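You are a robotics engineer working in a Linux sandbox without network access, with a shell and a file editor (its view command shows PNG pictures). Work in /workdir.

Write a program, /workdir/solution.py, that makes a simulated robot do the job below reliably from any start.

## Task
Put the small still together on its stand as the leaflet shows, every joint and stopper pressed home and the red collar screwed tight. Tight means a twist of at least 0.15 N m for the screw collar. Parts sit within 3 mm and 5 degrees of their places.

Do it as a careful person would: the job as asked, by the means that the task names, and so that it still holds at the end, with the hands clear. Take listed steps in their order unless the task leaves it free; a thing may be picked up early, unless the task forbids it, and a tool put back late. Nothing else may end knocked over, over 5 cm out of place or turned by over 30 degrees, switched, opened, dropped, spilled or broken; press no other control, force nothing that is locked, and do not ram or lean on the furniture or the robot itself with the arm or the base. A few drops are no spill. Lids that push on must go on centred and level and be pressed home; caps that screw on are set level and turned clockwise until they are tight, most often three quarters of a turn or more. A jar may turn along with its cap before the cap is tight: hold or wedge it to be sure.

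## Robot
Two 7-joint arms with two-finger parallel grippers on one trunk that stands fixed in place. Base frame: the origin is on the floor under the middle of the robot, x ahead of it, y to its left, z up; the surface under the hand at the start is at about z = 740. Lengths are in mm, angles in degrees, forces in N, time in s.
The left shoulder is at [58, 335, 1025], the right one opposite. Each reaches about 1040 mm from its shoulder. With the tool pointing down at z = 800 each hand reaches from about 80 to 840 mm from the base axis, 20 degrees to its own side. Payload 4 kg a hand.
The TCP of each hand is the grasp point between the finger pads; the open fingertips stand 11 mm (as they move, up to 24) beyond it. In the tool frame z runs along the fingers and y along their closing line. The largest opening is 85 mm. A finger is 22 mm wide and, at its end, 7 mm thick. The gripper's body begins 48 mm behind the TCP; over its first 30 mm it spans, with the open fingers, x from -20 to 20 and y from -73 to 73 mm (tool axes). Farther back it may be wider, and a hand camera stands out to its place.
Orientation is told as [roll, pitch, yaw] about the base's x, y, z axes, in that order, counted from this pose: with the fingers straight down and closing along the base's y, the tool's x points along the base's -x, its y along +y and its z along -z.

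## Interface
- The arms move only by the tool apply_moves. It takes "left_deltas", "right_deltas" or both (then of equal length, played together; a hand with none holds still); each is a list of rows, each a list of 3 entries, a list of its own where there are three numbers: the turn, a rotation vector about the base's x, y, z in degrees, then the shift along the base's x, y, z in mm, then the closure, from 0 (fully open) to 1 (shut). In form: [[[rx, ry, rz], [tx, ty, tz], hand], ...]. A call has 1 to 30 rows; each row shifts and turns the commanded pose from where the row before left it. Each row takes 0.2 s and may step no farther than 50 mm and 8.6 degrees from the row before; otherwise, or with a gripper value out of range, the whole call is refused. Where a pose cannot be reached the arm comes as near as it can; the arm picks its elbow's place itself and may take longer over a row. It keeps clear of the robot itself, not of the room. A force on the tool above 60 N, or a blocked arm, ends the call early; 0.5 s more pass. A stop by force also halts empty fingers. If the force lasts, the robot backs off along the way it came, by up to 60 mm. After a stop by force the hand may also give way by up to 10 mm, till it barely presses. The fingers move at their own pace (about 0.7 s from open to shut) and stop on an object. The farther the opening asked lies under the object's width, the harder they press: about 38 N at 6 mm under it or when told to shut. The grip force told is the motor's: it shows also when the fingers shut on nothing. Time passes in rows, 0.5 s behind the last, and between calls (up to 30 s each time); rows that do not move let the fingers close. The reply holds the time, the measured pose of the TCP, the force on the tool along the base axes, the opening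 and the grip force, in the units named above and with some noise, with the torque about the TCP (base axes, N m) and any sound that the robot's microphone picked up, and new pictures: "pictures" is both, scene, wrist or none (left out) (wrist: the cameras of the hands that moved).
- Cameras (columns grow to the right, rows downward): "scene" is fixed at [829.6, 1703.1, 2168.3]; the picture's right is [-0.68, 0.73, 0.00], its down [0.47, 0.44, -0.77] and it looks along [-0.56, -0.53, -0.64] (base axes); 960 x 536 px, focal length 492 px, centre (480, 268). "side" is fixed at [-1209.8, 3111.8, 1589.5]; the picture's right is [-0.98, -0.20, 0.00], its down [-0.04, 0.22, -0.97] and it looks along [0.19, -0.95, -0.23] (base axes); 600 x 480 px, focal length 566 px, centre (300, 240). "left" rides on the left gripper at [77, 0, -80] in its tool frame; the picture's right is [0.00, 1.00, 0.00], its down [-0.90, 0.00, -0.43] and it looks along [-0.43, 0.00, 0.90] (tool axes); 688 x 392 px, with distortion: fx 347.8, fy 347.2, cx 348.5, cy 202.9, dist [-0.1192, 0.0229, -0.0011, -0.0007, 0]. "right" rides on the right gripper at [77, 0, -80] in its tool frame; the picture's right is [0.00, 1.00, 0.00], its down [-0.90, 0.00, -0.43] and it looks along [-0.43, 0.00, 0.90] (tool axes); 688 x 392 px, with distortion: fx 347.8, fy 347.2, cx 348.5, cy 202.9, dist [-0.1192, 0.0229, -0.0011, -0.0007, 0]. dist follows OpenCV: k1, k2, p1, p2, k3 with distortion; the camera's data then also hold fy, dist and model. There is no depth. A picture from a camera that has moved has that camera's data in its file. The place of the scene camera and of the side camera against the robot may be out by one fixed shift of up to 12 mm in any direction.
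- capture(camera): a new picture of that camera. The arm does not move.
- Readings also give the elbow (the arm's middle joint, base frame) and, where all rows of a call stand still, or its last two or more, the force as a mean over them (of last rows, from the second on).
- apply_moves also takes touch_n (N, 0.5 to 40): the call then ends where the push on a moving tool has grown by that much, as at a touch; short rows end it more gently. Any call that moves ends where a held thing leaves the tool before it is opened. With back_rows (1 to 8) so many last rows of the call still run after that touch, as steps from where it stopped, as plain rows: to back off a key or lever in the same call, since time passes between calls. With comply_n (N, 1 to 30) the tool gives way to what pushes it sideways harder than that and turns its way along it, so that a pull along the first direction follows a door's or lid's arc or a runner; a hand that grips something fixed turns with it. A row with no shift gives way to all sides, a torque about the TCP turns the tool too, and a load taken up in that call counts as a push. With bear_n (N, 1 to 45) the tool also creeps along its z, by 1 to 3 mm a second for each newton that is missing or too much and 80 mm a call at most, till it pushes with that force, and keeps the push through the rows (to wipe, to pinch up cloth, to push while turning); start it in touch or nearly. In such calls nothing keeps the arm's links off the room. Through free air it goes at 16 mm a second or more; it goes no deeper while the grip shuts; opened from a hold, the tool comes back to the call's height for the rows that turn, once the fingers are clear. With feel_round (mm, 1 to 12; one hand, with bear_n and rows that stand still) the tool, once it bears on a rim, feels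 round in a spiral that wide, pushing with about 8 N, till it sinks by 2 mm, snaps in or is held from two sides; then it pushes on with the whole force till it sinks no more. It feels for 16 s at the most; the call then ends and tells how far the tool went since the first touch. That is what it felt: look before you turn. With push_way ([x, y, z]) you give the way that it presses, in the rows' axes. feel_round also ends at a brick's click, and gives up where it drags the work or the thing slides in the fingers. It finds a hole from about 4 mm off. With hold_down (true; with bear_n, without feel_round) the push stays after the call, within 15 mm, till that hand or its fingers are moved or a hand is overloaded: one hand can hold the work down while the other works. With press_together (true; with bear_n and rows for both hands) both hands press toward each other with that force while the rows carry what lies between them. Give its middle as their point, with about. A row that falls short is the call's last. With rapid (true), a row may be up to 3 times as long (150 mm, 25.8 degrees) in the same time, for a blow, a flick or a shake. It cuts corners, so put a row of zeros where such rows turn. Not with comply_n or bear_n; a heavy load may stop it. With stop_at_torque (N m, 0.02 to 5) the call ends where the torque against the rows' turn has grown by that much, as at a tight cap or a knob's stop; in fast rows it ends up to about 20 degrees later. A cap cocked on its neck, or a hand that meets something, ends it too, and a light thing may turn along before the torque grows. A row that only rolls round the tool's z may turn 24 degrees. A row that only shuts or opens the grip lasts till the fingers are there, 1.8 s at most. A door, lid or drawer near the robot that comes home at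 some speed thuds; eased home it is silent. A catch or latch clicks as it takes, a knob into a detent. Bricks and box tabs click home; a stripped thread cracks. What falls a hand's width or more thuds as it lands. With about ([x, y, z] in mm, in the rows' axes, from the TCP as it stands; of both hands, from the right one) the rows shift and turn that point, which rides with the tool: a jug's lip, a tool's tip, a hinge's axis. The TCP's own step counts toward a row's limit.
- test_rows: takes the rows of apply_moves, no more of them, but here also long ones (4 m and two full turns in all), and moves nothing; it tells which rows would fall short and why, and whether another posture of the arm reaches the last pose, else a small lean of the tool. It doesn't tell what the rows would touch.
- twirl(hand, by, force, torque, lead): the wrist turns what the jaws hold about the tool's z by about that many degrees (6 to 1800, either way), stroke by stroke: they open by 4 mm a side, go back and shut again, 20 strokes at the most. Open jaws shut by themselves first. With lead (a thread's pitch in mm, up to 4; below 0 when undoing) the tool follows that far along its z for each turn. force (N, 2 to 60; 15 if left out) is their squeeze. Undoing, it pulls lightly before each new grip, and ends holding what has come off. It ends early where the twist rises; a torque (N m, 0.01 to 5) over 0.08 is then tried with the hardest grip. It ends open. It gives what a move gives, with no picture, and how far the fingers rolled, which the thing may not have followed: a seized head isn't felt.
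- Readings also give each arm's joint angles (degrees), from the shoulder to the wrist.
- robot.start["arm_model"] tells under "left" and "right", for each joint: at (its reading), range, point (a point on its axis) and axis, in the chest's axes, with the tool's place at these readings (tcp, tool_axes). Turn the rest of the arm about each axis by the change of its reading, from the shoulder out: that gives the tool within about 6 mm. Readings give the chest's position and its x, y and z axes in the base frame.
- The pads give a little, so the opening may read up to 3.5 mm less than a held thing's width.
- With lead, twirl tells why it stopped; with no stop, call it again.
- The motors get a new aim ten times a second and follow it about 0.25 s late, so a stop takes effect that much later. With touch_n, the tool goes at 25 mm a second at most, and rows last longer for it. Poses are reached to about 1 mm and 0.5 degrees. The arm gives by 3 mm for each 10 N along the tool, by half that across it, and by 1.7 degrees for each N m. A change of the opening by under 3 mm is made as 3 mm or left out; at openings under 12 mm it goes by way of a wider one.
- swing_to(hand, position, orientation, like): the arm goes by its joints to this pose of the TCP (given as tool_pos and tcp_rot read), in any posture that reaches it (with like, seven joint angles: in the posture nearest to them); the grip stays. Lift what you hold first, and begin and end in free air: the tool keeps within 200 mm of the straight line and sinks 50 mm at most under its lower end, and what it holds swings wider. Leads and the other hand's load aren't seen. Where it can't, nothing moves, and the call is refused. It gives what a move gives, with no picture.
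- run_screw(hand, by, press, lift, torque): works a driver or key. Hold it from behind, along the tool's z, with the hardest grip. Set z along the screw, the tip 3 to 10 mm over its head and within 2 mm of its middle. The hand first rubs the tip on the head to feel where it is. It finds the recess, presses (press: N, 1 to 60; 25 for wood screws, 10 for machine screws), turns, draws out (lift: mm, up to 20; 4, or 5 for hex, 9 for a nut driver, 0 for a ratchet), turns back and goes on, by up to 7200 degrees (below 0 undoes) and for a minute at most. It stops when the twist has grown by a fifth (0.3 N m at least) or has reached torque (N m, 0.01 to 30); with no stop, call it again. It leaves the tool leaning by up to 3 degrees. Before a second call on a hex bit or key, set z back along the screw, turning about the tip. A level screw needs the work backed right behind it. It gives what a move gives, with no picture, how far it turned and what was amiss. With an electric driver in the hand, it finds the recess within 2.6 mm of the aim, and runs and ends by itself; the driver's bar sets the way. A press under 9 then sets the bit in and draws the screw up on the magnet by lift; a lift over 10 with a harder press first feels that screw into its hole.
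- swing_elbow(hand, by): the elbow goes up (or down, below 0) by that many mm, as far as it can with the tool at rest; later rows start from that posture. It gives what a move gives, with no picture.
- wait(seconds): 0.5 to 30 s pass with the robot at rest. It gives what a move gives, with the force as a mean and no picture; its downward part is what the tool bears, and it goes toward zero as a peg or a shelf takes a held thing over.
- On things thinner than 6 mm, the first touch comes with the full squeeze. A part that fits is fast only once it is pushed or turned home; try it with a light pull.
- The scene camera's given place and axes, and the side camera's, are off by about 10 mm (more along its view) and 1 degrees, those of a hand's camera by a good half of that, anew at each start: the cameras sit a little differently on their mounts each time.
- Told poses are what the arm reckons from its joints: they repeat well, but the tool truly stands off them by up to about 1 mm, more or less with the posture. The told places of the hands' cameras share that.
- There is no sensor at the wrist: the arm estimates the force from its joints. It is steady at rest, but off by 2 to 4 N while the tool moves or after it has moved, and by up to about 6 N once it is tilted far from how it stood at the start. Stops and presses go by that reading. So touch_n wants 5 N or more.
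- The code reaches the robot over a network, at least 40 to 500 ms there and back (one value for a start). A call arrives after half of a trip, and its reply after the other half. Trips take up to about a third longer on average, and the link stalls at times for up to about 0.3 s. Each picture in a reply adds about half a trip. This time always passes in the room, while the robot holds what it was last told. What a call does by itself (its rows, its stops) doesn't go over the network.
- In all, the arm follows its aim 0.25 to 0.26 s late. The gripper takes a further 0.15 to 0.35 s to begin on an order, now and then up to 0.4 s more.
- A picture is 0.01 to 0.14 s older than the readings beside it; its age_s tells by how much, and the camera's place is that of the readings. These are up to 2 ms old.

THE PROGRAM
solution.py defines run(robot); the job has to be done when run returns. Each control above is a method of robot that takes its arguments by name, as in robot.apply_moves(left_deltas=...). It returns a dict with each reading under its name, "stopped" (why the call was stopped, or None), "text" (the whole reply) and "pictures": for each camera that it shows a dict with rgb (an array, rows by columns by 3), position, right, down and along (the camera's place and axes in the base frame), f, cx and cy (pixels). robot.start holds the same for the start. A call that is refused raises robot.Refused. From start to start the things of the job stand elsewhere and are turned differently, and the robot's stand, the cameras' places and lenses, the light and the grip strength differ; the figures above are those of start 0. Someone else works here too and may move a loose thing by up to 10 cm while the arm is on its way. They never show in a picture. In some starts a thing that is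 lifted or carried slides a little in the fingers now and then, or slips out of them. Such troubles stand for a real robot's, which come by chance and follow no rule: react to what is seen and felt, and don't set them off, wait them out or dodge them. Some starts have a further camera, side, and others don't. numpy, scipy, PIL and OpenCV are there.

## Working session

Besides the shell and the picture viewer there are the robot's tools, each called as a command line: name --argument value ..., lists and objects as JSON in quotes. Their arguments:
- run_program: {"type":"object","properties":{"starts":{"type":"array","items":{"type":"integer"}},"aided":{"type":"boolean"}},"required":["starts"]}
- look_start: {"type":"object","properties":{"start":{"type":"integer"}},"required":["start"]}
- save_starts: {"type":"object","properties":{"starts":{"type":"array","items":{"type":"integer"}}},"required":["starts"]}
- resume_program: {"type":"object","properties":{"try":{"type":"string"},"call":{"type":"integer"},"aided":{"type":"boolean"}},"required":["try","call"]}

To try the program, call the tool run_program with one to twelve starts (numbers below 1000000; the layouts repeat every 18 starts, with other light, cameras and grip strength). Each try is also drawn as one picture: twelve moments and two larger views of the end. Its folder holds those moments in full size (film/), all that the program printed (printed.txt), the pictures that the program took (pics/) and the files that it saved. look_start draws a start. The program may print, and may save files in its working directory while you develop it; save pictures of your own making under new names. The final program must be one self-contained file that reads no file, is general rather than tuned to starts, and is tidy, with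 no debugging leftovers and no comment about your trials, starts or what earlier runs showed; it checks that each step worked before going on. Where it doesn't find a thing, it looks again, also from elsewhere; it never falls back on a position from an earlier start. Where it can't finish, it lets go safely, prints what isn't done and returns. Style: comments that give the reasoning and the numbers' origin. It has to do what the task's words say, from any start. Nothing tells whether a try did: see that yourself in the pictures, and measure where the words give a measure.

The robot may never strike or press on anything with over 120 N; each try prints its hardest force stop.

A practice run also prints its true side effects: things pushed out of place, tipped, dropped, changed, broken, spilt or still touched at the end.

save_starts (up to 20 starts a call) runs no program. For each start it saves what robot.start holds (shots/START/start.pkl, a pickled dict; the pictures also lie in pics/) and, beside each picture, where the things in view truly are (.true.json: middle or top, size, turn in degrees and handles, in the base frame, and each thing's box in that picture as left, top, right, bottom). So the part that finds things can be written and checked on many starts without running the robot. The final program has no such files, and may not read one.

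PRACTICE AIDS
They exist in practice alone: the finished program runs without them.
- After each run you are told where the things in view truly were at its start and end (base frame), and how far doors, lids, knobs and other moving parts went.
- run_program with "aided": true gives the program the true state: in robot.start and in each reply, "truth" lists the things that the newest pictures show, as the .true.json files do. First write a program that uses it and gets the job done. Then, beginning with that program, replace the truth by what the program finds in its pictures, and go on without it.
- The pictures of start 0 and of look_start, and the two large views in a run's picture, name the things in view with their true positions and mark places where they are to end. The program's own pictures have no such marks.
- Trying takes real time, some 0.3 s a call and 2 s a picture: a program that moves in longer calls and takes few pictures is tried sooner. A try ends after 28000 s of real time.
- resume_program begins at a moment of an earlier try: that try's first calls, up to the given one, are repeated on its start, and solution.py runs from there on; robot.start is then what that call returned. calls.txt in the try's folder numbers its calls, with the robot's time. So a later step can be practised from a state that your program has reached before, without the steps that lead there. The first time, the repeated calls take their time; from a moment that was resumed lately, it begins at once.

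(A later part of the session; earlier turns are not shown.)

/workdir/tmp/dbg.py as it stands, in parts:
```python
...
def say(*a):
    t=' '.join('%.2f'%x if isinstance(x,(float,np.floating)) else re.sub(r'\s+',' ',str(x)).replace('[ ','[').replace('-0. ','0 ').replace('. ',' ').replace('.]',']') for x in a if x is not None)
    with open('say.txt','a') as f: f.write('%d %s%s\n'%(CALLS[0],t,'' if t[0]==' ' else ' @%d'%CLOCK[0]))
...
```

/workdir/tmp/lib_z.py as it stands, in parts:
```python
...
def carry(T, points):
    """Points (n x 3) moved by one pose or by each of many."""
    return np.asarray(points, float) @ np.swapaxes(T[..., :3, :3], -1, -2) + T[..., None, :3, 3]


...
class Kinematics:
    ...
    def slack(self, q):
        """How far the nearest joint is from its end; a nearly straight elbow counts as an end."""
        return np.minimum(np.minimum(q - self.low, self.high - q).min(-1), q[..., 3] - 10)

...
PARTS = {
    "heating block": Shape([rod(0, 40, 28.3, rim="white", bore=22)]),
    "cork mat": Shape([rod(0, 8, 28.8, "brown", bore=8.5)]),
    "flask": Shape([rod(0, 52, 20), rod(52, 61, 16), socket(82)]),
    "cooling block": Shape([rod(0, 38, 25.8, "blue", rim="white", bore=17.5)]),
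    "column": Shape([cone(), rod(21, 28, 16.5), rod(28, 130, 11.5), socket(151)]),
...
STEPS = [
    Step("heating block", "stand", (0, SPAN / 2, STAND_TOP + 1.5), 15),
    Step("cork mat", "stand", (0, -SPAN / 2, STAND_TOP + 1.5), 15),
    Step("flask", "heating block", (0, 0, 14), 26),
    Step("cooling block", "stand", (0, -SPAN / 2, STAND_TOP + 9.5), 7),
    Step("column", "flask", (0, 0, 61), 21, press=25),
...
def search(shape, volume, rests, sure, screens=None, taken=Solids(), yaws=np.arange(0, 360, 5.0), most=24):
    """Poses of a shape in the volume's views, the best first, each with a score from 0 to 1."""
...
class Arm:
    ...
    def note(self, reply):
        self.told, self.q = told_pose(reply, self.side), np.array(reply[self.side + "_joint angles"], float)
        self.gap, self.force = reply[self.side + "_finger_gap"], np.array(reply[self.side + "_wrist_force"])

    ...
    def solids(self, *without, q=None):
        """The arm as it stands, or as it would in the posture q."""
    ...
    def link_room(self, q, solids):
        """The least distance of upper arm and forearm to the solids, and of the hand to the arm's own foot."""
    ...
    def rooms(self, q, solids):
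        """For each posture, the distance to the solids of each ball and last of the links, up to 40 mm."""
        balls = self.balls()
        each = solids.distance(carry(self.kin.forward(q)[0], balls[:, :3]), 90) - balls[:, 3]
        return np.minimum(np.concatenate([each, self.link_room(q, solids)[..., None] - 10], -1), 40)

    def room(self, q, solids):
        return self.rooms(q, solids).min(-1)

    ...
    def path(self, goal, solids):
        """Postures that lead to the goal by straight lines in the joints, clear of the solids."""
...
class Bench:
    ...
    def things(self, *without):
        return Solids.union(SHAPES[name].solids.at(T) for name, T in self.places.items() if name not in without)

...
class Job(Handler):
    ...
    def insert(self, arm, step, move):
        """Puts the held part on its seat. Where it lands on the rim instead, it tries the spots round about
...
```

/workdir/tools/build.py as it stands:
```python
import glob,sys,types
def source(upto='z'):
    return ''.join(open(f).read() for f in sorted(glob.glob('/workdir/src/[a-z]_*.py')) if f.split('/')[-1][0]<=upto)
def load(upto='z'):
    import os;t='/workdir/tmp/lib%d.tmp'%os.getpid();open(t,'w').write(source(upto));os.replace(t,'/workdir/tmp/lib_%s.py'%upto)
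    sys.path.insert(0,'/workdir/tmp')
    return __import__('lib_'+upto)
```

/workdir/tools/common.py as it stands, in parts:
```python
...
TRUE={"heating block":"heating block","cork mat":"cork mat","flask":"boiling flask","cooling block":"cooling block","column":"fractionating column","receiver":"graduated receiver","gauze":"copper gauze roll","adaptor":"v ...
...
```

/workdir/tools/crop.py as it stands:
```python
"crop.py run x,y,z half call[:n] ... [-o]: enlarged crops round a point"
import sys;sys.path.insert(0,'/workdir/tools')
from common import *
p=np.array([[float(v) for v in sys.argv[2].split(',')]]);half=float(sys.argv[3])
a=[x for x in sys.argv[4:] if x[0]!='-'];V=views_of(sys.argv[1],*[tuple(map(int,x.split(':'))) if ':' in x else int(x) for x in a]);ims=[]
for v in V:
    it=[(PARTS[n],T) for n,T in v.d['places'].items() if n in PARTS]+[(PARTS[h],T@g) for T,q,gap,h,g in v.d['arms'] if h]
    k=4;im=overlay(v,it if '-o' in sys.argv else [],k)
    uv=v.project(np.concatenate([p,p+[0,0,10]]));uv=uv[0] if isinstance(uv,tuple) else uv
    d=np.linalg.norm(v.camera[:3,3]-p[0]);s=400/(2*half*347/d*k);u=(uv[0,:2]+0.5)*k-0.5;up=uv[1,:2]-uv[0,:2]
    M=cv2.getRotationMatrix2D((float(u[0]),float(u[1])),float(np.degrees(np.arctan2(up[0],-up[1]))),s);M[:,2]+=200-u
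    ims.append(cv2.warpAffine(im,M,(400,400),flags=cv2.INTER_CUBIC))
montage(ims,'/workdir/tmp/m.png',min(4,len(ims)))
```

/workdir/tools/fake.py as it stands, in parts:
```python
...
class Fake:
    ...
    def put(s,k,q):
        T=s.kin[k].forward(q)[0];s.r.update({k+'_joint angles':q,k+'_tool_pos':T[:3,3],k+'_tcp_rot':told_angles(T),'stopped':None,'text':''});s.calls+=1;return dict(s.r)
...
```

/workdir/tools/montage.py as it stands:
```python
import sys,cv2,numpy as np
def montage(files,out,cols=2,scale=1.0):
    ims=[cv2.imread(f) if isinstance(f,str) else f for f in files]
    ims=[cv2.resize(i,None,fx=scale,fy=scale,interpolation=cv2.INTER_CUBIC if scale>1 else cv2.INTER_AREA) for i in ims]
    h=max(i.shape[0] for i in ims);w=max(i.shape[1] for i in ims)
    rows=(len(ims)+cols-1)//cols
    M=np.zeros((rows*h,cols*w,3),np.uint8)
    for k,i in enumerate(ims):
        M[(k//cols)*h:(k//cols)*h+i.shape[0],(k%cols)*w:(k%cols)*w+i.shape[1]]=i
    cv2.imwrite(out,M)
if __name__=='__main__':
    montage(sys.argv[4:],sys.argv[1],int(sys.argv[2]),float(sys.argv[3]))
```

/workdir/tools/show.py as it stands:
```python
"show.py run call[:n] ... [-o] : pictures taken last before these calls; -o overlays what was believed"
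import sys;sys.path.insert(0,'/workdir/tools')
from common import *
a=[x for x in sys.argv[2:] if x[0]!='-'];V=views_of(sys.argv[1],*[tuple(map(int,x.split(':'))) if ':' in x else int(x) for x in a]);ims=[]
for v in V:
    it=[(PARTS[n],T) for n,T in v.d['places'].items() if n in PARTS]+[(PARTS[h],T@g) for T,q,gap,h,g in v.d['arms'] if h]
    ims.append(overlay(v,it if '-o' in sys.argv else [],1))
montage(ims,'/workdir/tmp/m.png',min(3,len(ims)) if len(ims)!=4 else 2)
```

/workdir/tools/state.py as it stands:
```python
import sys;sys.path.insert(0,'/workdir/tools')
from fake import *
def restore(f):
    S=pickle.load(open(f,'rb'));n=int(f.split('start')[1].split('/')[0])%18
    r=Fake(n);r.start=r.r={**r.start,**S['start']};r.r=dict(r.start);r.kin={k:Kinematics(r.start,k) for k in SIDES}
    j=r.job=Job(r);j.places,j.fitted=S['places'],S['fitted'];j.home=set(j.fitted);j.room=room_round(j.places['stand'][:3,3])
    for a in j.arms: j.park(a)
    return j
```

View /workdir/tmp/m.png

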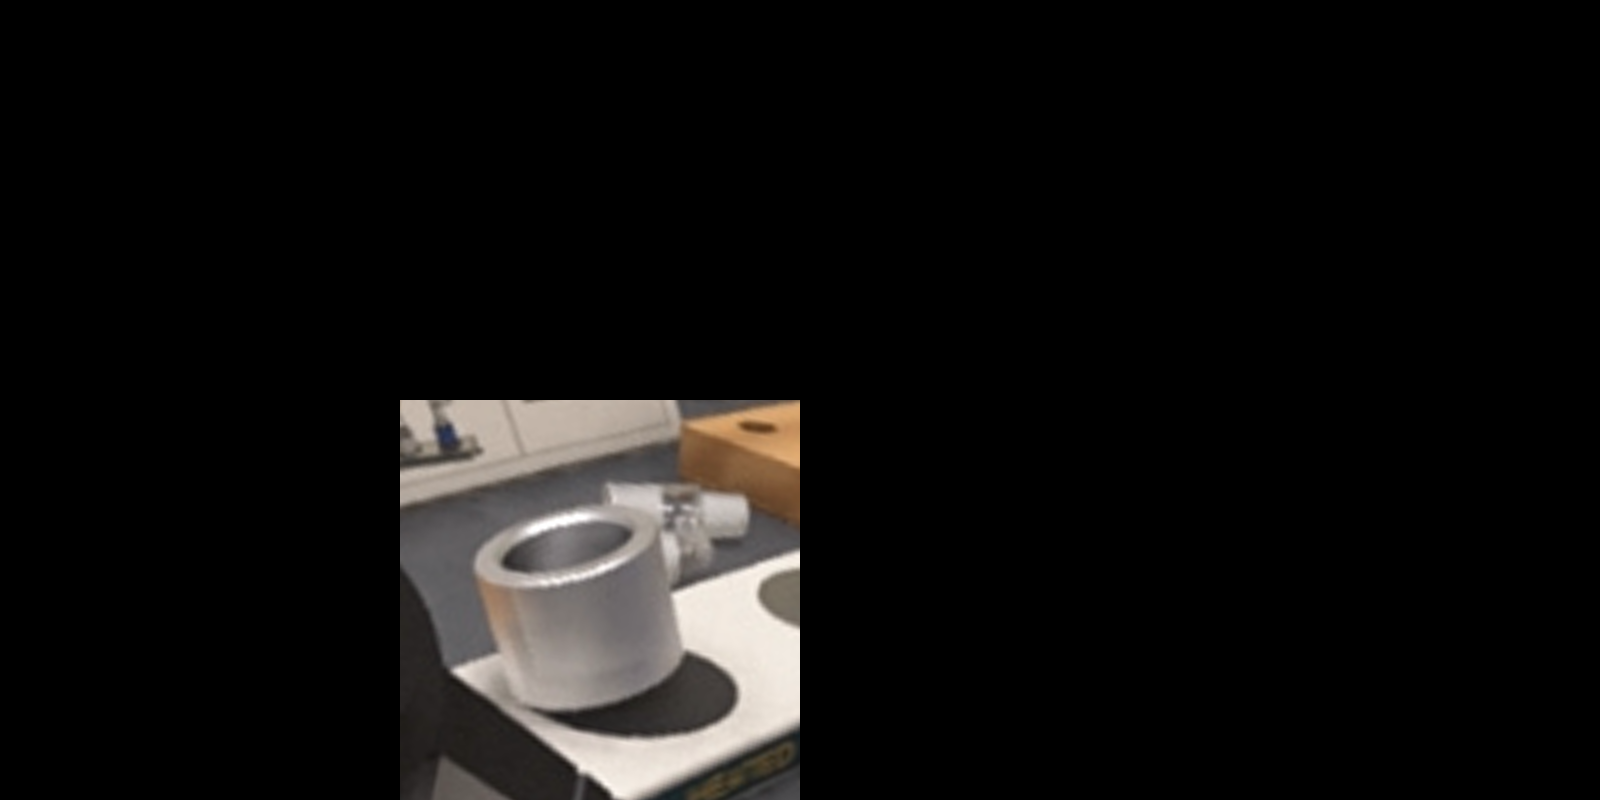

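```bash
cd /workdir && ls -d runs/01[2-7]_* | sed 's/_.*//' | uniq -c; for f in runs/01[2-7]_start*/say.txt; do if grep -q "slipped out" $f; then echo "== $f  $(tail -2 $(dirname $f)/printed.txt | tr '\n' ' ' | cut -c1-100)"; grep -B2 -A5 "slipped out" $f | grep -v "note stopped" | cut -c1-170; fi; done
```

```text
      1 runs/012
      1 runs/013
      1 runs/014
     12 runs/015
     12 runs/016
     12 runs/017
== runs/015_start31/say.txt  Stopped, since no way was found to take the bush. Not done: bush, stopper, collar, thermometer. cpu 
64  grip 56.40 56.60 [2.5 -0.9 0.5]
66 !! the heating block slipped out of the fingers @151
100 take_stock [] heating block [719 186 760] t0 err[0.6 -1.4 0.1] t0 missing [] @219
100 heating block left True 0.26 [545.3 -28.7 762.1] 60.00 tilts 0.00 0.00 @219
104  seen 0.84 [[-0.8 0.8 -1.8]] err[-0.2 -0.7 -1.6] t0
106  seen 0.85 [[-0.2 0 -1.6]] err[-0.3 -0.6 -1.5] t0
108  grip 56.70 56.60 [1.4 -0.5 0.3]
--
705  grip 11.10 12.60 [-1.8 -1.7 -0.4]
710  note heard: thud | stopped (right hand): the held thing left the tool; the commanded pose is now the measured one
710 !! the bush slipped out of the fingers @1407
747 take_stock [] bush [603 -200 746] t89 err[-0.6 -0.6 -0.6] t90 missing [] @1482
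747 aside stopper left 9.21 [474.6 260 745.7] @1482
752  seen 0.63 [[0.8 -0.2 -0.3]] err[0.1 -0.3 -0.8] t72
754  seen 0.63 [[0 0.4 0 ]] err[0.1 0.1 -0.5] t72
756  grip 30.90 30.80 [0.2 -0.3 2.4]
== runs/016_start45/say.txt  Stopped, since the plug wasn't found. Not done: plug, bush, stopper, collar, thermometer. cpu 162 ca
215  grip 24.30 23.00 [0 -0.6 1.4]
216 !! the column slipped out of the fingers @397
250 take_stock [] column [423 327 755] t91 err[-0.3 1 -0.2] t92 missing [] @463
250 column left True 1.88 [594 22.8 837 ] 15.00 tilts 32.00 60.00 @463
254  seen 0.57 [[0.5 -0.7 1.1]] err[0.2 0.3 0.9] t92
256  seen 0.44 [[-0.1 -0.4 1.1]] err[0.2 -0.1 0.9] t92
258  grip 24.30 23.00 [-0.2 -1.2 0.6]
== runs/016_start46/say.txt  The still is built. cpu 140 calls 872 fitted 17 
533  grip 16.00 17.60 [-1.5 -1.1 0 ]
543  note heard: thud | stopped (right hand): the held thing left the tool; the commanded pose is now the measured one
543 !! the plug slipped out of the fingers @1174
580 take_stock [] plug [709 -120 749] t90 err[0.7 0.4 -0.3] t90 missing [] @1258
580 plug right True 6.08 [545.6 -92.3 930 ] 75.00 tilts 0.00 90.00 @1258
587  seen 0.70 [[0.2 -0.6 -0.7]] err[0.9 -0.3 -1 ] t90
589  seen 0.74 [[0.1 -0.2 -0.8]] err[1 -0.5 -1.1] t90
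591  grip 16.40 17.60 [-0.1 0 -0.1]
== runs/016_start53/say.txt  The still is built. cpu 135 calls 1090 fitted 17 
780  grip 22.40 23.00 [-3.9 -1.7 0.2]
781 !! the stopper slipped out of the fingers @1684
833 inspect ['stopper'] stopper [486 -222 757] t178 err[-0.6 -0.8 1.6] t180 missing [] @1813
833 take_stock [] stopper [486 -222 757] t178 err[-0.6 -0.8 1.6] t180 missing [] @1813
833 stopper right False 12.91 [487.3 -152.7 745.6] 120.00 tilts 43.89 63.00 @1813
837  seen 0.00 [[0 0 0]] err[-1.6 51.2 1.6] t180
848 inspect ['stopper'] stopper [487 -273 756] t178 err[-1.2 0 1.4] t180 missing [] @1856
== runs/017_start54/say.txt  Stopped, since the still wasn't seen to stand true. Not done: . cpu 139 calls 1063 fitted 17 
396 !! the sleeve slipped out of the fingers @866
433 take_stock [] sleeve [508 356 772] t0 err[-0.1 1.6 0.5] t0 missing [] @948
433 sleeve left True 0.75 [545.3 73 865 ] 0.00 tilts 0.00 0.00 @948
437  seen 0.72 [[0.1 -1.1 -0.4]] err[0 0.5 0.1] t0
439  seen 0.72 [[-0.1 -0.2 -0.6]] err[0 0.3 -0.1] t0
== runs/017_start55/say.txt  Stopped, since no way was found to take the bush. Not done: bush, stopper, collar, thermometer. cpu 
824  -> 0.32 err[1.4 2 0.3] t1
830 !! the bush slipped out of the fingers @1877
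831  note heard: thud
879 inspect ['bush'] bush [711 -74 760] t131 err[-60.4 -8.4 13.9] t90 missing [] @1995
879 take_stock [] bush [711 -74 760] t131 err[-60.4 -8.4 13.9] t90 missing [] @1995
879 bush right False 10.88 [426.1 -136.5 746.2] -150.00 tilts 41.03 4.21 @1995
884  seen 0.32 [[-0.1 -0.6 0 ]] err[-60.5 -9 13.9] t90
== runs/017_start56/say.txt  Stopped, since the heating block wasn't found. Not done: heating block, cork mat, flask, cooling blo
81  -> 0.25 err[2.4 -1.2 24.4] t0
84 !! the heating block slipped out of the fingers @176
130 inspect ['heating block'] heating block gone missing ['heating block'] @277
130 take_stock []  missing ['heating block'] @277
130 !! the heating block wasn't found @277
175 inspect ['heating block'] heating block gone missing ['heating block'] @376
175 take_stock []  missing ['heating block'] @376
== runs/017_start57/say.txt  Stopped, since no way was found to take the bush. Not done: bush, stopper, collar, thermometer. cpu 
704  grip 12.00 12.60 [1.8 0.1 -0.4]
705 !! the bush slipped out of the fingers @1414
751 inspect ['bush'] bush [768 -498 743] t100 err[130.5 -120.9 -29.1] t90 missing [] @1519
751 take_stock [] bush [768 -498 743] t100 err[130.5 -120.9 -29.1] t90 missing [] @1519
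751 aside bush right 1.83 [467 -460 746.3] @1519
754  seen 0.00 [[0 0 0]] err[130.5 -120.9 -29.1] t90
767 inspect ['bush'] bush [632 -340 746] t89 err[-5.4 37.3 -25.7] t90 missing [] @1569
== runs/017_start58/say.txt  Stopped, since the still wasn't seen to stand true. Not done: . cpu 199 calls 1135 fitted 17 
216  grip 24.30 23.00 [-0.4 -0.8 -0.2]
217 !! the column slipped out of the fingers @493
252 take_stock [] column [525 458 755] t91 err[-0.6 -0.2 0.8] t92 missing [] @573
252 column left True 3.33 [544.2 122.1 837 ] -90.00 tilts 17.00 75.00 @573
257  seen 0.66 [[1.6 -0.5 -0.4]] err[1 -0.6 0.4] t92
259  seen 0.68 [[0.1 0.1 -0.3]] err[1.1 -0.5 0.5] t92
261  grip 23.50 23.00 [0.6 0.1 -0.4]
--
389  grip 24.30 24.60 [-1.6 0.5 2.8]
394 !! the adaptor slipped out of the fingers @910
440 inspect ['adaptor'] adaptor [704 168 756] t73 err[-1 1.3 0.8] t63 missing [] @1022
440 take_stock [] adaptor [704 168 756] t73 err[-1 1.3 0.8] t63 missing [] @1022
440 adaptor left True 5.09 [544.2 2.1 831 ] -75.00 tilts 48.34 30.00 @1022
445  seen 0.38 [[0.1 -1 -0.3]] err[-0.9 0.3 0.5] t63
447  seen 0.24 [[-0.1 -2.2 -0.6]] err[-5 -1 3.9] t90
```

```bash
cd /workdir && for f in runs/017_start*/say.txt; do echo "== $f"; awk '/^[0-9]+ bush/{p=1} /^[0-9]+ stopper/{p=0} p' $f | grep -v "note stopped\|seen" | cut -c1-170 | head -30; done
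```

```text
== runs/017_start54/say.txt
723 bush right True 4.45 [545.4 73 1034.5] 45.00 tilts 15.00 15.00 @1540
732  grip 10.90 12.60 [-1.4 0.3 0.9]
746  mouth 0.47 [-0.2 -1.9 0.6]
746  held 0.31 [0 0 0 0.3 1.5 1.9] 0.45 [2.3 -4 0 1.4 0 8 ]
746  -> 0.27 err[-0.2 3.3 1.6] t3
752  low 0.87 [0.5 2.4 1.7]
755  after 0.75 [-0.5 -2.3 0.2] 0.48 err[-1.2 0.8 0.7] t0
767  after 0.62 [0.3 -2.2 0.2] 0.79 err[-0.4 1 0.6] t0 0.63 5.96 err[-0.3 1.2 1.3] t0
767  over right 3.26 8.00 3.12
773  low -0.69 [1.8 1.5 1.9]
781  press -1.4:5 -1.9:8 -2.4:10 -3.2:13 -3.3:14 -3.5:15 -1.6:4 -1.1:2 [1.5 2.3]
781  pressed on -1.79
== runs/017_start55/say.txt
798 bush right True 5.63 [597 122.5 1034.5] 30.00 tilts 30.00 30.00 @1803
808  grip 10.80 12.60 [-0.8 -0.7 -0.6]
824  mouth 0.45 [-1.5 -2 -1.2]
824  held 0.32 [0 0 0 0.3 1.4 1 ] 0.39 [-0.1 11.6 0 -1.5 -0.2 0.8]
824  -> 0.32 err[1.4 2 0.3] t1
830 !! the bush slipped out of the fingers @1877
831  note heard: thud
879 inspect ['bush'] bush [711 -74 760] t131 err[-60.4 -8.4 13.9] t90 missing [] @1995
879 take_stock [] bush [711 -74 760] t131 err[-60.4 -8.4 13.9] t90 missing [] @1995
879 bush right False 10.88 [426.1 -136.5 746.2] -150.00 tilts 41.03 4.21 @1995
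895 inspect ['bush'] bush [687 100 746] t90 err[-83.9 165.8 0.2] t90 missing [] @2040
895 !! the bush isn't where it was @2040
895 !! no way was found to take the bush @2040
895 !! no way was found to take the bush @2040
895 !! no way was found to take the bush @2040
== runs/017_start56/say.txt
== runs/017_start57/say.txt
694 bush right True 4.07 [544.6 -26.4 1034.5] 45.00 tilts 15.00 15.00 @1388
704  grip 12.00 12.60 [1.8 0.1 -0.4]
705 !! the bush slipped out of the fingers @1414
751 inspect ['bush'] bush [768 -498 743] t100 err[130.5 -120.9 -29.1] t90 missing [] @1519
751 take_stock [] bush [768 -498 743] t100 err[130.5 -120.9 -29.1] t90 missing [] @1519
751 aside bush right 1.83 [467 -460 746.3] @1519
767 inspect ['bush'] bush [632 -340 746] t89 err[-5.4 37.3 -25.7] t90 missing [] @1569
767 !! the bush isn't where it was @1569
767 aside collar right 1.61 [460 -460 740] @1569
775  grip 26.00 26 [0.4 -1.1 -0.7]
789  held 0.44 [0 0 0 -0.2 1 0.9] 0.56 [1.3 0.1 0.1 1.9 -0.2 0 ]
789  -> 0.80 err[1.4 0.9 0.1] t0
793  low 0.17 [-1.4 -0.6 3.3]
795 !! no way was found to take the bush @1626
795 !! no way was found to take the bush @1626
795 !! no way was found to take the bush @1626
== runs/017_start58/say.txt
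795 bush right True 4.60 [544.2 122.1 1034.5] 45.00 tilts 15.00 15.00 @1807
803  grip 11.10 12.60 [-0.3 0.8 -0.3]
820  mouth 0.61 [1 -1.4 0.1]
820  held 0.32 [0 0 0 0.3 -0.4 1.1] 0.34 [-1.1 4.2 0 -0.4 -0.4 1.2]
820  -> 0.38 err[0.7 -0.8 0.4] t3
827  low 0.10 [-1.2 0 4.1]
831  after 0.69 [0.3 -1.2 -0.1] 0.93 err[-0.4 0 0.4] t0
843  after 0.60 [1.3 -0.7 0 ] 1.24 err[0.5 0.5 0.5] t0 0.56 11.51 err[0.4 0.5 1.2] t0
843  over left 3.38 8.00 2.18
852  low -0.81 [-0.2 0.1 3.3]
859  press -0.9:7 -1.8:10 -2.4:13 -2.7:14 -2.8:16 -1.0:4 -0.4:2 [0.2 0.3]
859  pressed on -1.21
== runs/017_start60/say.txt
690 bush right True 5.56 [594.3 122.3 1034.5] 75.00 tilts 30.00 30.00 @1362
700  grip 11.20 12.60 [-0.2 -0.6 0.1]
714  mouth 0.47 [-0.7 -1.9 0.7]
714  held 0.29 [0 0 0 0.9 -0.3 -0.3] 0.32 [0.1 -1.3 0 1.3 0.5 -0.1]
714  -> 0.26 err[-0.4 0.6 0.7] t0
721  low -0.27 [-0.2 0.1 3.9]
725  after 0.46 [-1.9 -0.7 -0.5] 0.81 err[-1.6 0.5 0 ] t0
735  after 0.62 [-0.8 -1.7 -0.9] 0.89 err[-0.5 -0.3 -0.4] t0 0.62 3.82 err[-0.6 -0.4 -0.4] t0
735  over left 4.25 8.00 2.07
745  low -1.95 [-1 0.5 1.2]
752  press -1.1:4 -1.9:7 -2.2:10 -2.7:12 -3.4:16 -1.4:5 -1.0:3 [-1.4 0.7]
752  pressed on -2.95
== runs/017_start61/say.txt
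750 bush right True 5.50 [595.5 122 1034.5] 30.00 tilts 30.00 30.00 @1667
759  grip 11.20 12.60 [1 -0.3 -3.2]
773  mouth 0.43 [0 -2.6 -1.2]
773  held 0.36 [0.1 -0.1 0 -0.6 1.1 0.1] 0.35 [1.2 -1.6 0 -0.3 1.2 0 ]
773  -> 0.30 err[0.5 0.9 -0.2] t3
778  low 1.49 [0.7 0.4 -1.6]
781  after 0.34 [-0.3 0.5 0.9] 0.04 err[-0.8 2.6 1.4] t0
794  after 0.59 [-0.3 -2.1 0.3] 0.86 err[-0.9 0 0.8] t0 0.59 6.04 err[-0.9 0 1.4] t0
794  over left 4.27 8.00 2.95
806  low -1.16 [-1 0.5 0.7]
813  press -1.2:4 -2.0:7 -2.5:9 -3.0:13 -3.2:13 -1.4:4 -0.9:2 [-0.4 0.1]
813  pressed on -2.06
== runs/017_start62/say.txt
726 bush right True 4.44 [545.8 71.7 1034.5] 0.00 tilts 15.00 15.00 @1438
735  grip 10.80 12.60 [-0.7 2.3 1.5]
748  mouth 0.53 [0 -2.5 -0.8]
748  held 0.33 [0 0 0 -0.3 0.4 1.1] 0.37 [-4.3 7.4 -0.1 -0.5 0.5 1.8]
748  -> 0.34 err[0.7 -0.2 0.8] t2
755  low 1.22 [-0.3 2.8 5 ]
758  after 0.33 [0.6 -0.4 -0.2] 0.06 err[0.5 2.3 0.3] t0
771  after 0.55 [-0.5 -2 0.6] 0.95 err[-0.8 0.7 1.1] t0 0.55 6.98 err[-0.8 1.1 1.8] t0
771  over right 3.18 8.00 3.56
781  low -1.14 [-0.4 2.1 3.2]
790  press -1.1:5 -1.6:7 -2.1:10 -2.8:14 -3.1:16 -3.2:16 -1.4:7 -0.9:5 -0.1:3 [-0.5 2.6]
790  pressed on -1.24
== runs/017_start63/say.txt
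619 bush right True 4.17 [594.5 22.4 1034.5] 45.00 tilts 15.00 15.00 @1219
627  grip 10.80 12.60 [-1 0.1 0 ]
642  mouth 0.49 [-0.3 -0.6 -0.1]
642  held 0.43 [0 0 0 0.5 0.1 1 ] 0.52 [0.2 -8.8 0.1 1.3 0.6 1.1]
642  -> 0.54 err[-0.2 0.8 0.6] t2
649  low 1.75 [-0.8 1.1 0.9]
652  after 0.68 [0.7 -0.8 0.7] 1.12 err[1 0.6 1.2] t0
666  after 0.62 [-0.3 -0.9 -0.7] 1.65 err[0 0.7 -0.2] t0 0.63 4.62 err[0 0.6 -0.1] t0
666  over right 3.78 8.00 2.23
672  low -1.45 [-0.5 0.7 2.8]
679  press -0.7:5 -1.5:8 -2.1:10 -2.5:12 -3.1:15 -1.0:4 -0.7:3 [-0.8 -0.1]
679  pressed on -2.15
== runs/017_start65/say.txt
743 bush right True 4.19 [595 23 1034.5] 45.00 tilts 15.00 15.00 @1586
752  grip 10.50 12.60 [-0.5 0.1 -1.3]
766  mouth 0.54 [0.5 -1.1 0.2]
766  held 0.30 [0 0 0 -1 0.5 1.4] 0.34 [8.2 -7.4 0.1 8.8 9.2 1.8]
766  -> 0.30 err[0.2 1.2 1.3] t1
773  low 0.39 [-0.3 -0.3 3.9]
776  after 0.72 [1.1 -1.3 0.3] 0.82 err[0.2 0.6 0.8] t0
785  after 0.58 [0.8 -1.5 0.2] 0.60 err[-0.2 0.6 0.7] t0 0.57 2.73 err[-0.2 0.5 0.8] t0
785  over left 3.32 8.00 2.21
795  low -1.01 [0.3 1.6 -0.7]
803  press -0.8:2 -1.4:5 -2.0:9 -2.4:11 -2.6:12 -2.9:14 -0.9:2 -0.3:0 [0.3 0.5]
803  pressed on -1.31
== runs/017_start69/say.txt
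697 bush right True 4.18 [595.7 23 1034.5] 45.00 tilts 15.00 15.00 @1298
707  grip 10.90 12.60 [-0.6 -1.1 -1.6]
722  mouth 0.58 [0 -2 0.1]
722  held 0.38 [0 0 0 0.6 0.2 0.9] 0.48 [-10.7 3.1 -0.1 -0.2 -1.5 0.9]
722  -> 0.46 err[0.7 1.2 0.2] t1
729  low 1.11 [1.5 -1.8 3.3]
732  after 0.74 [0 -1.5 -0.3] 0.39 err[-0.2 1.5 -0.8] t1
744  after 0.61 [0.3 -1.8 -0.3] 0.93 err[0.1 1.2 -0.8] t1 0.58 7.37 err[0.1 1.3 -0.2] t1
744  over right 3.82 16.00 2.58
749  low -1.68 [0.5 -2 1.7]
755  press -1.0:4 -1.4:6 -2.0:8 -2.4:11 -2.9:14 -1.1:1 [0.4 -0.9]
755  pressed on -2.78
== runs/017_start70/say.txt
```

```bash
cd /workdir && python tools/crop.py 017_start55 596,122,1052 35 824:3 -o; cp tmp/m.png tmp/m1.png;  python tools/crop.py 017_start54 545,72,1052 35 746:3 -o; cp tmp/m.png tmp/m2.png; python tools/crop.py 017_start60 595,122,1052 35 714:3 -o; python -c "
import cv2,numpy as np
cv2.imwrite('tmp/m.png',np.vstack([cv2.imread('tmp/%s.png'%n) for n in ('m1','m2','m')]))"
```

```text
(no output)
```

View /workdir/tmp/m.png

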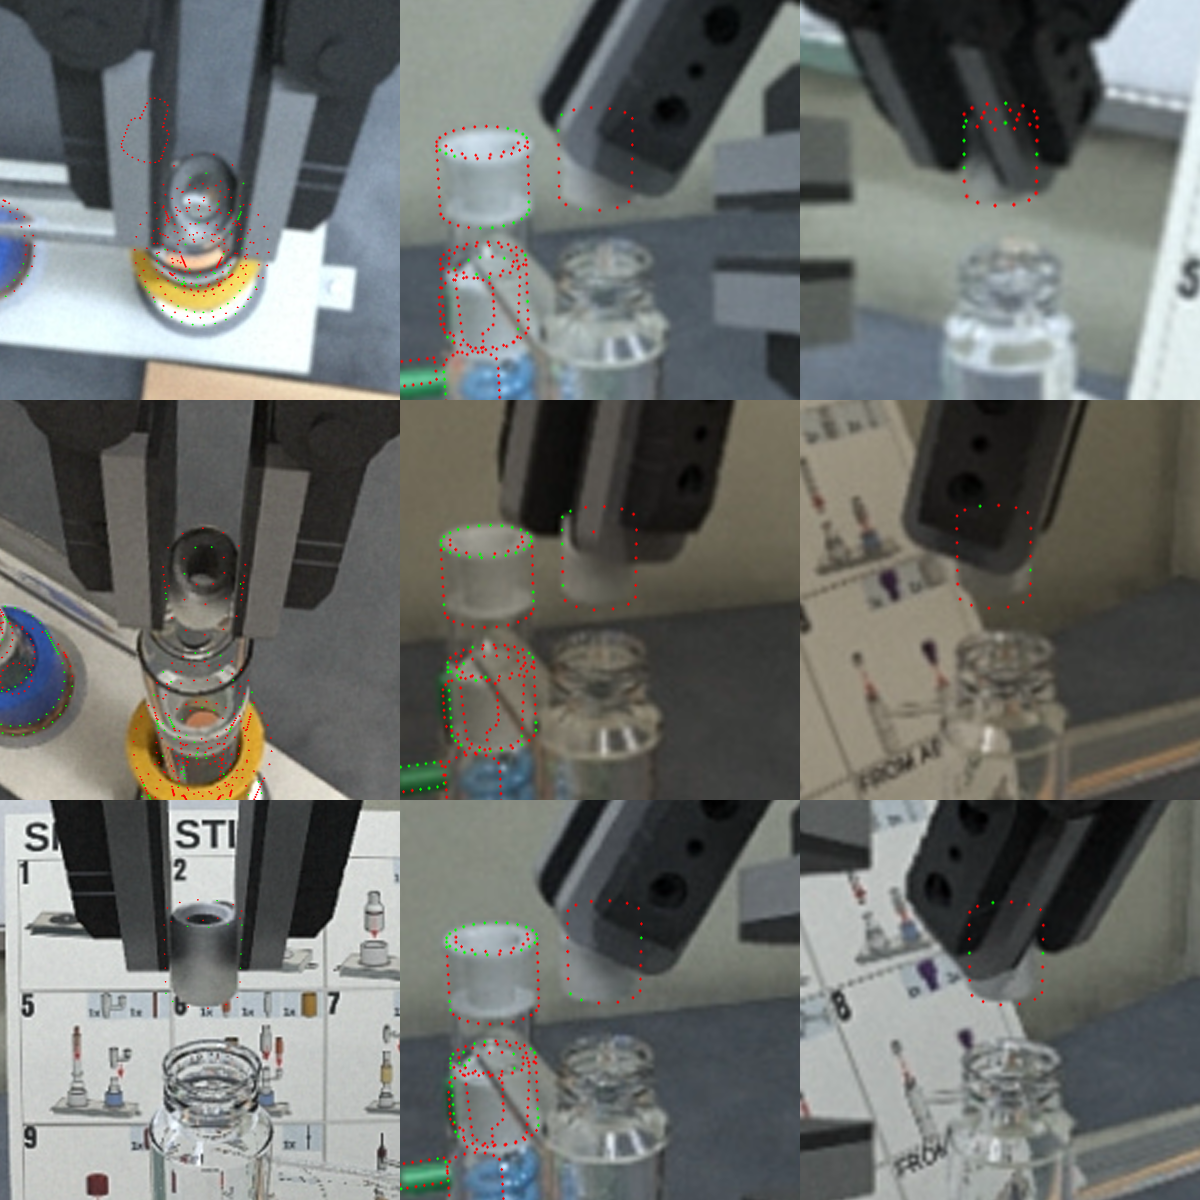

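```bash
cd /workdir && cat > tmp/t9.py <<'E'
import sys;sys.path.insert(0,'/workdir/tools')
from common import *
import re,collections
np.set_printoptions(precision=1)
R=collections.defaultdict(list)
for f in sorted(glob.glob('/workdir/runs/01[567]_start*/say.txt')):
    run=os.path.dirname(f);name=None;mouth=None
    for l in open(f):
        m=re.match(r'\d+ ([a-z ]+) (left|right) (True|False)',l)
        if m: name=m[1] if m[3]=='True' else None;first=True
        if re.match(r'\d+ aside',l): name=None
        m=re.match(r'\d+  mouth (\S+) \[(.*)\]',l)
        if m: mouth=np.array(m[2].split(),float);ms=float(m[1])
        m=re.match(r'(\d+)  -> (\S+) err\[(.*)\]',l)
        if m and name and first:
            first=False
            try: d=pickle.load(open(run+'/v%04d.pkl'%int(m[1]),'rb'))
            except FileNotFoundError: continue
            T=[T@g for T,q,gap,h,g in d['arms'] if h][0];prior=carry(T,[PARTS[name].middle])[0]-d['truth'][TRUE[name]]['centre']
            st=[s for s in STEPS if s.name==name][0];base='column' if name=='bridge' else st.base
            if base=='stand' or TRUE[base] not in d['truth']: me=np.zeros(3)
            else: me=carry(d['places'][base],[PARTS[base].middle])[0]+mouth-d['truth'][TRUE[base]]['centre']
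            R[name].append((os.path.basename(run),float(m[2]),ms,prior,np.array(m[3].split(),float),me))
for n,r in R.items():
    P=np.array([x[3]-x[5] for x in r])[:,:2];Q=np.array([x[4]-x[5] for x in r])[:,:2];P0=np.array([x[3] for x in r])[:,:2]
    f=lambda A:'%.1f/%.1f'%tuple(np.percentile(np.linalg.norm(A-np.median(A,0),axis=1),[50,90]))
    print('%-14s n%d score %.2f mouth %.2f prior-true %s  prior-mouth %s  post-mouth %s'%(n,len(r),np.median([x[1] for x in r]),np.median([x[2] for x in r]),f(P0),f(P),f(Q)),np.median(P,0),np.median(Q,0))
for x in R['bush']: print(*x)
E
timeout 550 python tmp/t9.py
```

```text
heating block  n37 score 0.43 mouth 0.59 prior-true 0.9/1.7  prior-mouth 0.9/1.7  post-mouth 0.9/1.9 [-0.1  0.3] [-0.6  0.3]
cork mat       n34 score 0.48 mouth 0.54 prior-true 0.9/1.4  prior-mouth 0.9/1.4  post-mouth 0.8/1.6 [-0.1  0.2] [0.1 0.1]
flask          n29 score 0.63 mouth 0.68 prior-true 1.0/3.1  prior-mouth 1.3/22.1  post-mouth 0.8/23.0 [-0.4 -0.7] [-0.4 -0.7]
cooling block  n23 score 0.68 mouth 0.60 prior-true 0.7/1.2  prior-mouth 0.7/1.2  post-mouth 0.8/1.5 [-0.1  0. ] [-0.2  0.2]
column         n23 score 0.53 mouth 0.67 prior-true 0.7/1.6  prior-mouth 1.1/1.9  post-mouth 0.7/1.2 [0.3 0.4] [0.1 0.1]
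receiver       n22 score 0.64 mouth 0.77 prior-true 0.8/1.5  prior-mouth 0.9/1.6  post-mouth 0.5/1.4 [ 0.  -0.1] [-0.  -0.2]
gauze          n22 score 0.74 mouth 0.66 prior-true 0.8/2.0  prior-mouth 1.0/2.6  post-mouth 0.5/0.9 [0.4 0.3] [0.1 0.1]
adaptor        n22 score 0.56 mouth 0.69 prior-true 0.8/1.5  prior-mouth 0.8/1.4  post-mouth 0.7/1.9 [-0.2 -0.3] [-0.2 -0.1]
sleeve         n22 score 0.59 mouth 0.56 prior-true 0.8/1.3  prior-mouth 1.1/1.4  post-mouth 0.9/1.7 [-0.1 -0.2] [-0.   0.6]
condenser      n22 score 0.54 mouth 0.62 prior-true 0.9/1.9  prior-mouth 1.4/2.4  post-mouth 0.8/1.2 [-0.2  0.3] [-0.3 -0. ]
drying tube    n21 score 0.48 mouth 0.60 prior-true 1.1/1.7  prior-mouth 1.1/1.9  post-mouth 0.3/0.6 [0.3 0.8] [-0.1  0.2]
bridge         n21 score 0.50 mouth 0.60 prior-true 1.0/2.0  prior-mouth 1.2/2.9  post-mouth 0.9/2.2 [0.3 0.4] [ 0.8 -0.1]
plug           n23 score 0.68 mouth 0.51 prior-true 0.9/2.1  prior-mouth 1.5/2.4  post-mouth 1.2/2.0 [0.  1.1] [-0.4  0.5]
bush           n18 score 0.36 mouth 0.54 prior-true 0.9/1.6  prior-mouth 0.7/1.3  post-mouth 1.2/2.8 [-0.  -0.1] [-0.1  0.4]
stopper        n17 score 0.55 mouth 0.45 prior-true 1.5/226.3  prior-mouth 2.1/226.8  post-mouth 1.1/226.0 [0.5 0.1] [-0.1  0.2]
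collar         n17 score 0.77 mouth 0.51 prior-true 0.5/1.4  prior-mouth 0.6/1.4  post-mouth 0.6/0.9 [ 0.5 -0.1] [0.1 0.2]
thermometer    n21 score 0.62 mouth 0.64 prior-true 1.0/1.5  prior-mouth 0.9/2.1  post-mouth 0.6/0.9 [-0.3 -0.3] [-0.2 -0.1]
016_start37 0.38 0.52 [-0.7 -1.2 -0.8] [-0.8 -2.5  0.5] [-0.7 -0.2 -0.1]
016_start38 0.45 0.54 [ 0.9 -0.2 -0.6] [ 0.5 -1.1  2.2] [ 0.9 -2.3  0.9]
016_start40 0.37 0.62 [-0.8 -0.3  0.1] [-1.7  0.5  2.1] [-0.3 -0.2 -0.3]
016_start41 0.51 0.54 [-0.6 -0.   0.4] [0.8 0.5 1.4] [-0.1  0.9 -0.7]
016_start43 0.32 0.56 [-0.   0.1 -0.3] [-0.8 -0.8  0.1] [-0.5  0.2 -0.9]
016_start46 0.3 0.52 [ 0.5 -0.3 -0.5] [-0.1 -0.8 -0.3] [ 0.7 -0.2 -1.6]
016_start51 0.37 0.55 [ 0.3  0.3 -0.1] [-0.1 -3.   0.1] [ 1.   0.1 -0.2]
016_start52 0.36 0.4 [-0.1 -0.5 -0.3] [-0.7 -1.7 -0.1] [-0.2  0.8 -0.3]
016_start53 0.58 0.55 [ 0.6 -0.2 -1. ] [-0.6  0.2  1.5] [-1.  -0.7 -0.2]
017_start54 0.27 0.47 [-0.5  1.1 -0.5] [-0.2  3.3  1.6] [0.2 1.  0.1]
017_start55 0.32 0.45 [ 1.   0.6 -0.7] [1.4 2.  0.3] [ 0.6  0.3 -1.7]
017_start58 0.38 0.61 [ 0.2 -0.7 -0.8] [ 0.7 -0.8  0.4] [ 0.4 -0.5 -0.4]
017_start60 0.26 0.47 [-1.9 -0.5  0.1] [-0.4  0.6  0.7] [-1.3 -0.8  0.2]
017_start61 0.3 0.43 [ 0.5 -1.1 -0.3] [ 0.5  0.9 -0.2] [ 0.6 -0.7 -1.7]
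017_start62 0.34 0.53 [ 0.9 -0.8 -0.5] [ 0.7 -0.2  0.8] [ 0.1 -0.9 -1.3]
017_start63 0.54 0.49 [-0.4 -0.1 -0.4] [-0.2  0.8  0.6] [-0.7  0.6 -0.6]
017_start65 0.3 0.54 [ 1.2  0.7 -0.1] [0.2 1.2 1.3] [ 0.6  0.8 -0.3]
017_start69 0.46 0.58 [ 0.5  1.5 -0.6] [0.7 1.2 0.2] [-0.4  0.8 -0.4]
```

```bash
cd /workdir && cat > tmp/t10.py <<'E'
import sys;sys.path.insert(0,'/workdir/tools')
from state import *
j=restore('/workdir/runs/017_start70/s0243.pkl');r=j.arms[0].robot
txt=open('/workdir/runs/017_start70/text.txt').read().split('#244 ')[0].split('#243 ')[1];print(txt)
import ast
for a in j.arms:
    q=np.array(ast.literal_eval(re.search(a.side+r'_joint angles: (.*)',txt)[1]));a.note(r.put(a.side,q));a.gap=float(re.search(a.side+r'_finger_gap: (.*)',txt)[1])
Lf,a=j.arms
for n,s in dict(room=j.room,things=j.things(),other=Lf.solids()).items(): print(n,a.room(a.q,s),a.link_room(a.q,s),np.argmin(a.rooms(a.q,s)))
print(a.kin.slack(a.q),a.q)
pickle.dump((Lf.q,a.q),open('/workdir/tmp/q70.pkl','wb'))
E
timeout 300 python tmp/t10.py; python tools/show.py 017_start70 228:3
```

```text
apply_moves {}
clock: 485.1
left_tool_pos: [561.6, 115.6, 967.5]
left_tcp_rot: [0.6, 59.9, -119.4]
left_wrist_force: [2.3, 1.3, -2.7]
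left_torque: [0.5, 0.37, 0.01]
left_finger_gap: 35.2
left_grip_force: 0.0
left_joint angles: [51.8, 49.1, 2.6, 75.3, 52.8, 86.8, -128.7]
left_elbow: [261.0, 83.2, 1300.0]
right_tool_pos: [460.2, 137.2, 995.4]
right_tcp_rot: [67.3, 10.2, -67.1]
right_wrist_force: [-1.4, -2.8, 1.9]
right_torque: [-0.26, 0.16, -0.05]
right_finger_gap: 84.8
right_grip_force: 0.1
right_joint angles: [67.5, 30.5, 1.4, 120.4, -52.9, -46.7, 103.2]
right_elbow: [146.9, -135.0, 1386.9]
left joints allow a turn about the tool's z of: [310.0, -50.0]
chest position: [0.0, 0.1, 1024.7]
chest axes: [[1.0, 0.0, 0.0], [0.0, 1.0, 0.0], [0.0, 0.0, 1.0]]

room 25.134994077390132 35.13499407739013 95
things 40.0 105.0 0
other 26.138467257082624 36.138467257082624 95
24.599999999999994 [ 67.5  30.5   1.4 120.4 -52.9 -46.7 103.2]
```

```bash
cd /workdir && python - <<'E'
import re
for s,side,a,b in ((60,'left',950,960),(60,'left',1026,1034),(69,'right',942,952),(54,'right',966,976),(58,'left',1036,1046)):
    t=open(f'runs/017_start{s}/text.txt').read().split('\n#')
    print(s)
    for x in t:
        n=int(x.lstrip('#').split()[0])
        if a<=n<=b and 'capture' not in x[:20]:
            g=lambda k:re.search(side+'_'+k+r': (.*)',x)[1]
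            print('  ',x.split('\n')[0][:34],g('tool_pos'),g('tcp_rot'),g('wrist_force'),g('torque'),g('finger_gap'))
E
```

```text
60
   950 apply_moves {'touch_n': 10} [595.0, 62.1, 1026.8] [0.1, 3.4, 90.0] [0.3, -1.0, -0.5] [0.23, 0.02, -0.03] 24.4
   951 apply_moves {'touch_n': 10} [595.4, 62.0, 1026.8] [-0.1, 3.4, 90.1] [-0.1, -0.1, 0.0] [0.09, -0.04, -0.07] 24.4
   952 apply_moves {'touch_n': 10} [594.9, 61.6, 1026.9] [0.0, 3.6, 89.7] [0.3, -1.2, 0.1] [0.15, 0.13, -0.05] 24.4
   953 apply_moves {} [595.0, 61.7, 1027.1] [0.0, 3.8, 89.7] [0.3, -1.2, -0.1] [0.14, 0.14, -0.05] 24.4
   954 apply_moves {} [594.4, 64.2, 1066.2] [0.1, 3.9, 89.7] [-0.6, 0.1, -1.2] [-0.11, 0.03, -0.19] 24.4
   955 swing_to {'hand': 'left'} [580.6, 66.5, 1077.6] [-23.2, 2.8, 107.7] [0.4, -0.4, -2.0] [0.18, 0.1, -0.03] 24.4
   956 swing_to {'hand': 'left'} [520.7, 32.9, 1097.0] [-38.2, 20.6, 105.2] [0.0, 1.7, -2.9] [-0.21, -0.14, 0.01] 24.4
   958 swing_to {'hand': 'left'} [497.9, 144.7, 1041.3] [17.7, 12.3, -148.2] [-0.7, -0.6, -2.1] [0.14, -0.16, 0.09] 24.4
   959 swing_to {'hand': 'left'} [518.9, 165.8, 1097.4] [-0.6, -39.7, -59.6] [-1.6, -0.5, -2.9] [-0.2, -0.51, 0.27] 24.4
60
   1026 apply_moves {'touch_n': 10} [594.8, 61.9, 1026.5] [0.0, 3.2, 90.1] [0.1, -0.6, -0.7] [-0.1, 0.14, -0.06] 24.4
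   1027 apply_moves {'touch_n': 10} [594.8, 61.1, 1026.7] [0.0, 3.5, 89.7] [-0.2, -0.6, -0.3] [0.08, 0.07, 0.08] 24.4
   1028 apply_moves {'touch_n': 10} [594.7, 61.2, 1026.8] [-0.2, 3.6, 89.8] [-1.3, -1.1, 0.2] [0.16, -0.07, 0.06] 24.4
   1029 apply_moves {} [594.7, 61.6, 1026.8] [-0.2, 3.6, 89.8] [-1.2, -0.8, 0.3] [0.1, -0.08, 0.07] 24.4
   1030 apply_moves {} [594.5, 64.6, 1066.9] [-0.2, 3.8, 89.8] [-1.0, -0.1, -2.1] [0.04, -0.28, -0.2] 24.4
   1031 swing_to {'hand': 'left'} [543.2, 97.5, 1268.0] [-30.8, -2.4, 84.6] [-0.5, -1.3, -2.4] [0.1, -0.07, 0.06] 24.4
   1032 swing_to {'hand': 'left'} [561.7, 270.7, 1232.6] [-18.0, -18.1, 67.6] [-1.4, -1.9, -2.1] [0.45, -0.25, 0.11] 24.4
   1033 swing_to {'hand': 'left'} [520.5, 430.2, 1200.1] [-0.2, -20.2, 45.2] [-0.1, -2.7, -1.8] [0.44, 0.03, 0.12] 24.4
69
   942 apply_moves {'touch_n': 10} [595.9, -42.1, 1011.1] [0.1, -11.2, 90.0] [-0.2, -2.4, -1.7] [-0.04, -0.23, 0.34] 24.1
   943 apply_moves {} [595.8, -42.2, 1011.0] [0.1, -11.2, 90.0] [-0.5, -2.2, -1.6] [-0.05, -0.25, 0.31] 13.2
   944 apply_moves {} [596.2, -40.5, 1011.2] [0.2, -10.9, 90.0] [-1.0, -3.6, -1.0] [-0.01, -0.27, 0.05] 13.2
   945 apply_moves {} [595.6, -39.8, 1011.2] [0.1, -11.4, 90.0] [-0.1, -1.9, -1.4] [-0.01, -0.01, -0.01] 22.7
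   946 apply_moves {} [596.2, -40.0, 1012.0] [0.1, -10.6, 90.0] [-0.9, -2.2, -1.3] [0.19, -0.12, -0.04] 22.7
   947 apply_moves {} [596.0, -49.9, 1060.6] [0.1, -10.6, 89.9] [-0.4, -0.6, -1.7] [-0.27, -0.04, -0.18] 22.7
   948 swing_to {'hand': 'left'} [595.9, -49.7, 1060.0] [0.1, -10.6, 90.0] [-0.4, -0.5, -1.8] [-0.26, -0.04, -0.17] 22.7
   950 swing_to {'hand': 'left'} [595.8, -49.7, 1060.2] [0.1, -10.6, 90.0] [-0.6, -1.4, -1.6] [0.02, -0.12, -0.12] 22.7
   951 swing_to {'hand': 'left'} [595.9, -49.8, 1060.1] [0.1, -10.6, 90.0] [-0.1, -1.2, -0.3] [-0.07, -0.09, 0.08] 22.7
   952 swing_to {'hand': 'left'} [595.9, -49.7, 1060.1] [0.1, -10.6, 90.0] [-0.1, -1.1, -1.1] [0.04, -0.02, 0.08] 22.7
54
   966 apply_moves {'touch_n': 10} [545.5, 8.4, 1010.0] [0.0, -11.3, 89.8] [-0.8, 0.9, 1.9] [-0.25, -0.02, 0.02] 24.1
   967 apply_moves {} [545.5, 8.2, 1010.4] [0.0, -11.3, 90.3] [-0.9, 1.0, 2.1] [-0.28, -0.22, -0.01] 13.2
   968 apply_moves {} [545.6, 10.1, 1010.6] [0.0, -11.0, 90.3] [-0.2, -0.3, 1.9] [-0.3, 0.01, 0.08] 13.2
   969 apply_moves {} [546.3, 11.1, 1010.5] [0.1, -11.4, 90.3] [-1.2, 0.6, 1.4] [-0.2, -0.13, 0.0] 23.5
   970 apply_moves {} [545.2, 10.1, 1010.4] [0.0, -11.0, 90.3] [-1.5, 0.8, 1.0] [-0.17, -0.2, 0.0] 23.5
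   971 apply_moves {} [545.4, 0.2, 1059.6] [-0.1, -11.0, 90.3] [-0.9, 0.5, 0.1] [-0.12, -0.1, 0.03] 23.5
   972 swing_to {'hand': 'left'} [545.3, 0.4, 1059.2] [0.0, -10.9, 90.3] [-0.5, 0.4, 0.1] [-0.17, -0.04, 0.08] 23.5
   973 swing_to {'hand': 'left'} [545.3, 0.3, 1059.2] [0.0, -10.9, 90.3] [-0.7, 0.0, 0.1] [-0.14, -0.1, 0.0] 23.5
   975 swing_to {'hand': 'left'} [545.2, 0.5, 1059.2] [0.0, -10.9, 90.3] [-1.3, -0.4, 0.1] [0.1, -0.14, -0.04] 23.5
   976 swing_to {'hand': 'left'} [545.3, 0.3, 1059.2] [0.0, -10.9, 90.3] [-1.0, 0.3, 0.5] [-0.06, -0.11, 0.0] 23.5
58
   1036 apply_moves {} [543.3, 51.6, 1009.7] [-0.1, 3.9, 89.9] [0.7, -1.3, 1.2] [-0.15, -0.12, -0.05] 13.2
   1037 apply_moves {} [543.1, 51.7, 1008.6] [0.0, 3.4, 89.9] [-0.8, 0.2, 1.3] [0.16, -0.15, -0.04] 22.7
   1038 apply_moves {} [544.2, 51.3, 1010.0] [0.0, 3.9, 89.9] [-0.6, 0.6, 0.7] [-0.18, -0.06, -0.22] 22.7
   1039 apply_moves {} [543.6, 54.9, 1060.2] [-0.2, 4.0, 89.9] [1.3, 0.5, -0.7] [-0.19, 0.19, -0.27] 22.7
   1040 swing_to {'hand': 'right'} [543.5, 54.9, 1059.8] [-0.2, 4.0, 89.9] [0.7, -0.4, 0.0] [-0.13, 0.11, -0.24] 22.7
   1041 swing_to {'hand': 'right'} [543.5, 55.0, 1059.7] [-0.2, 4.0, 89.9] [0.0, -0.2, -0.2] [-0.19, 0.09, -0.23] 22.7
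   1042 swing_to {'hand': 'right'} [543.5, 55.0, 1059.8] [-0.2, 4.0, 89.9] [-0.4, -0.4, 0.5] [-0.08, -0.09, -0.32] 22.7
   1044 swing_to {'hand': 'right'} [543.4, 54.9, 1059.7] [-0.2, 4.0, 89.9] [-0.6, 0.2, 0.5] [-0.09, -0.25, -0.29] 22.7
   1045 swing_to {'hand': 'right'} [543.4, 54.9, 1059.7] [-0.2, 4.0, 89.9] [0.0, 1.2, 0.9] [-0.16, -0.14, -0.26] 22.7
   1046 swing_to {'hand': 'right'} [543.4, 54.9, 1059.8] [-0.2, 4.0, 89.9] [0.3, 1.1, 0.9] [-0.09, -0.05, -0.22] 22.7
```

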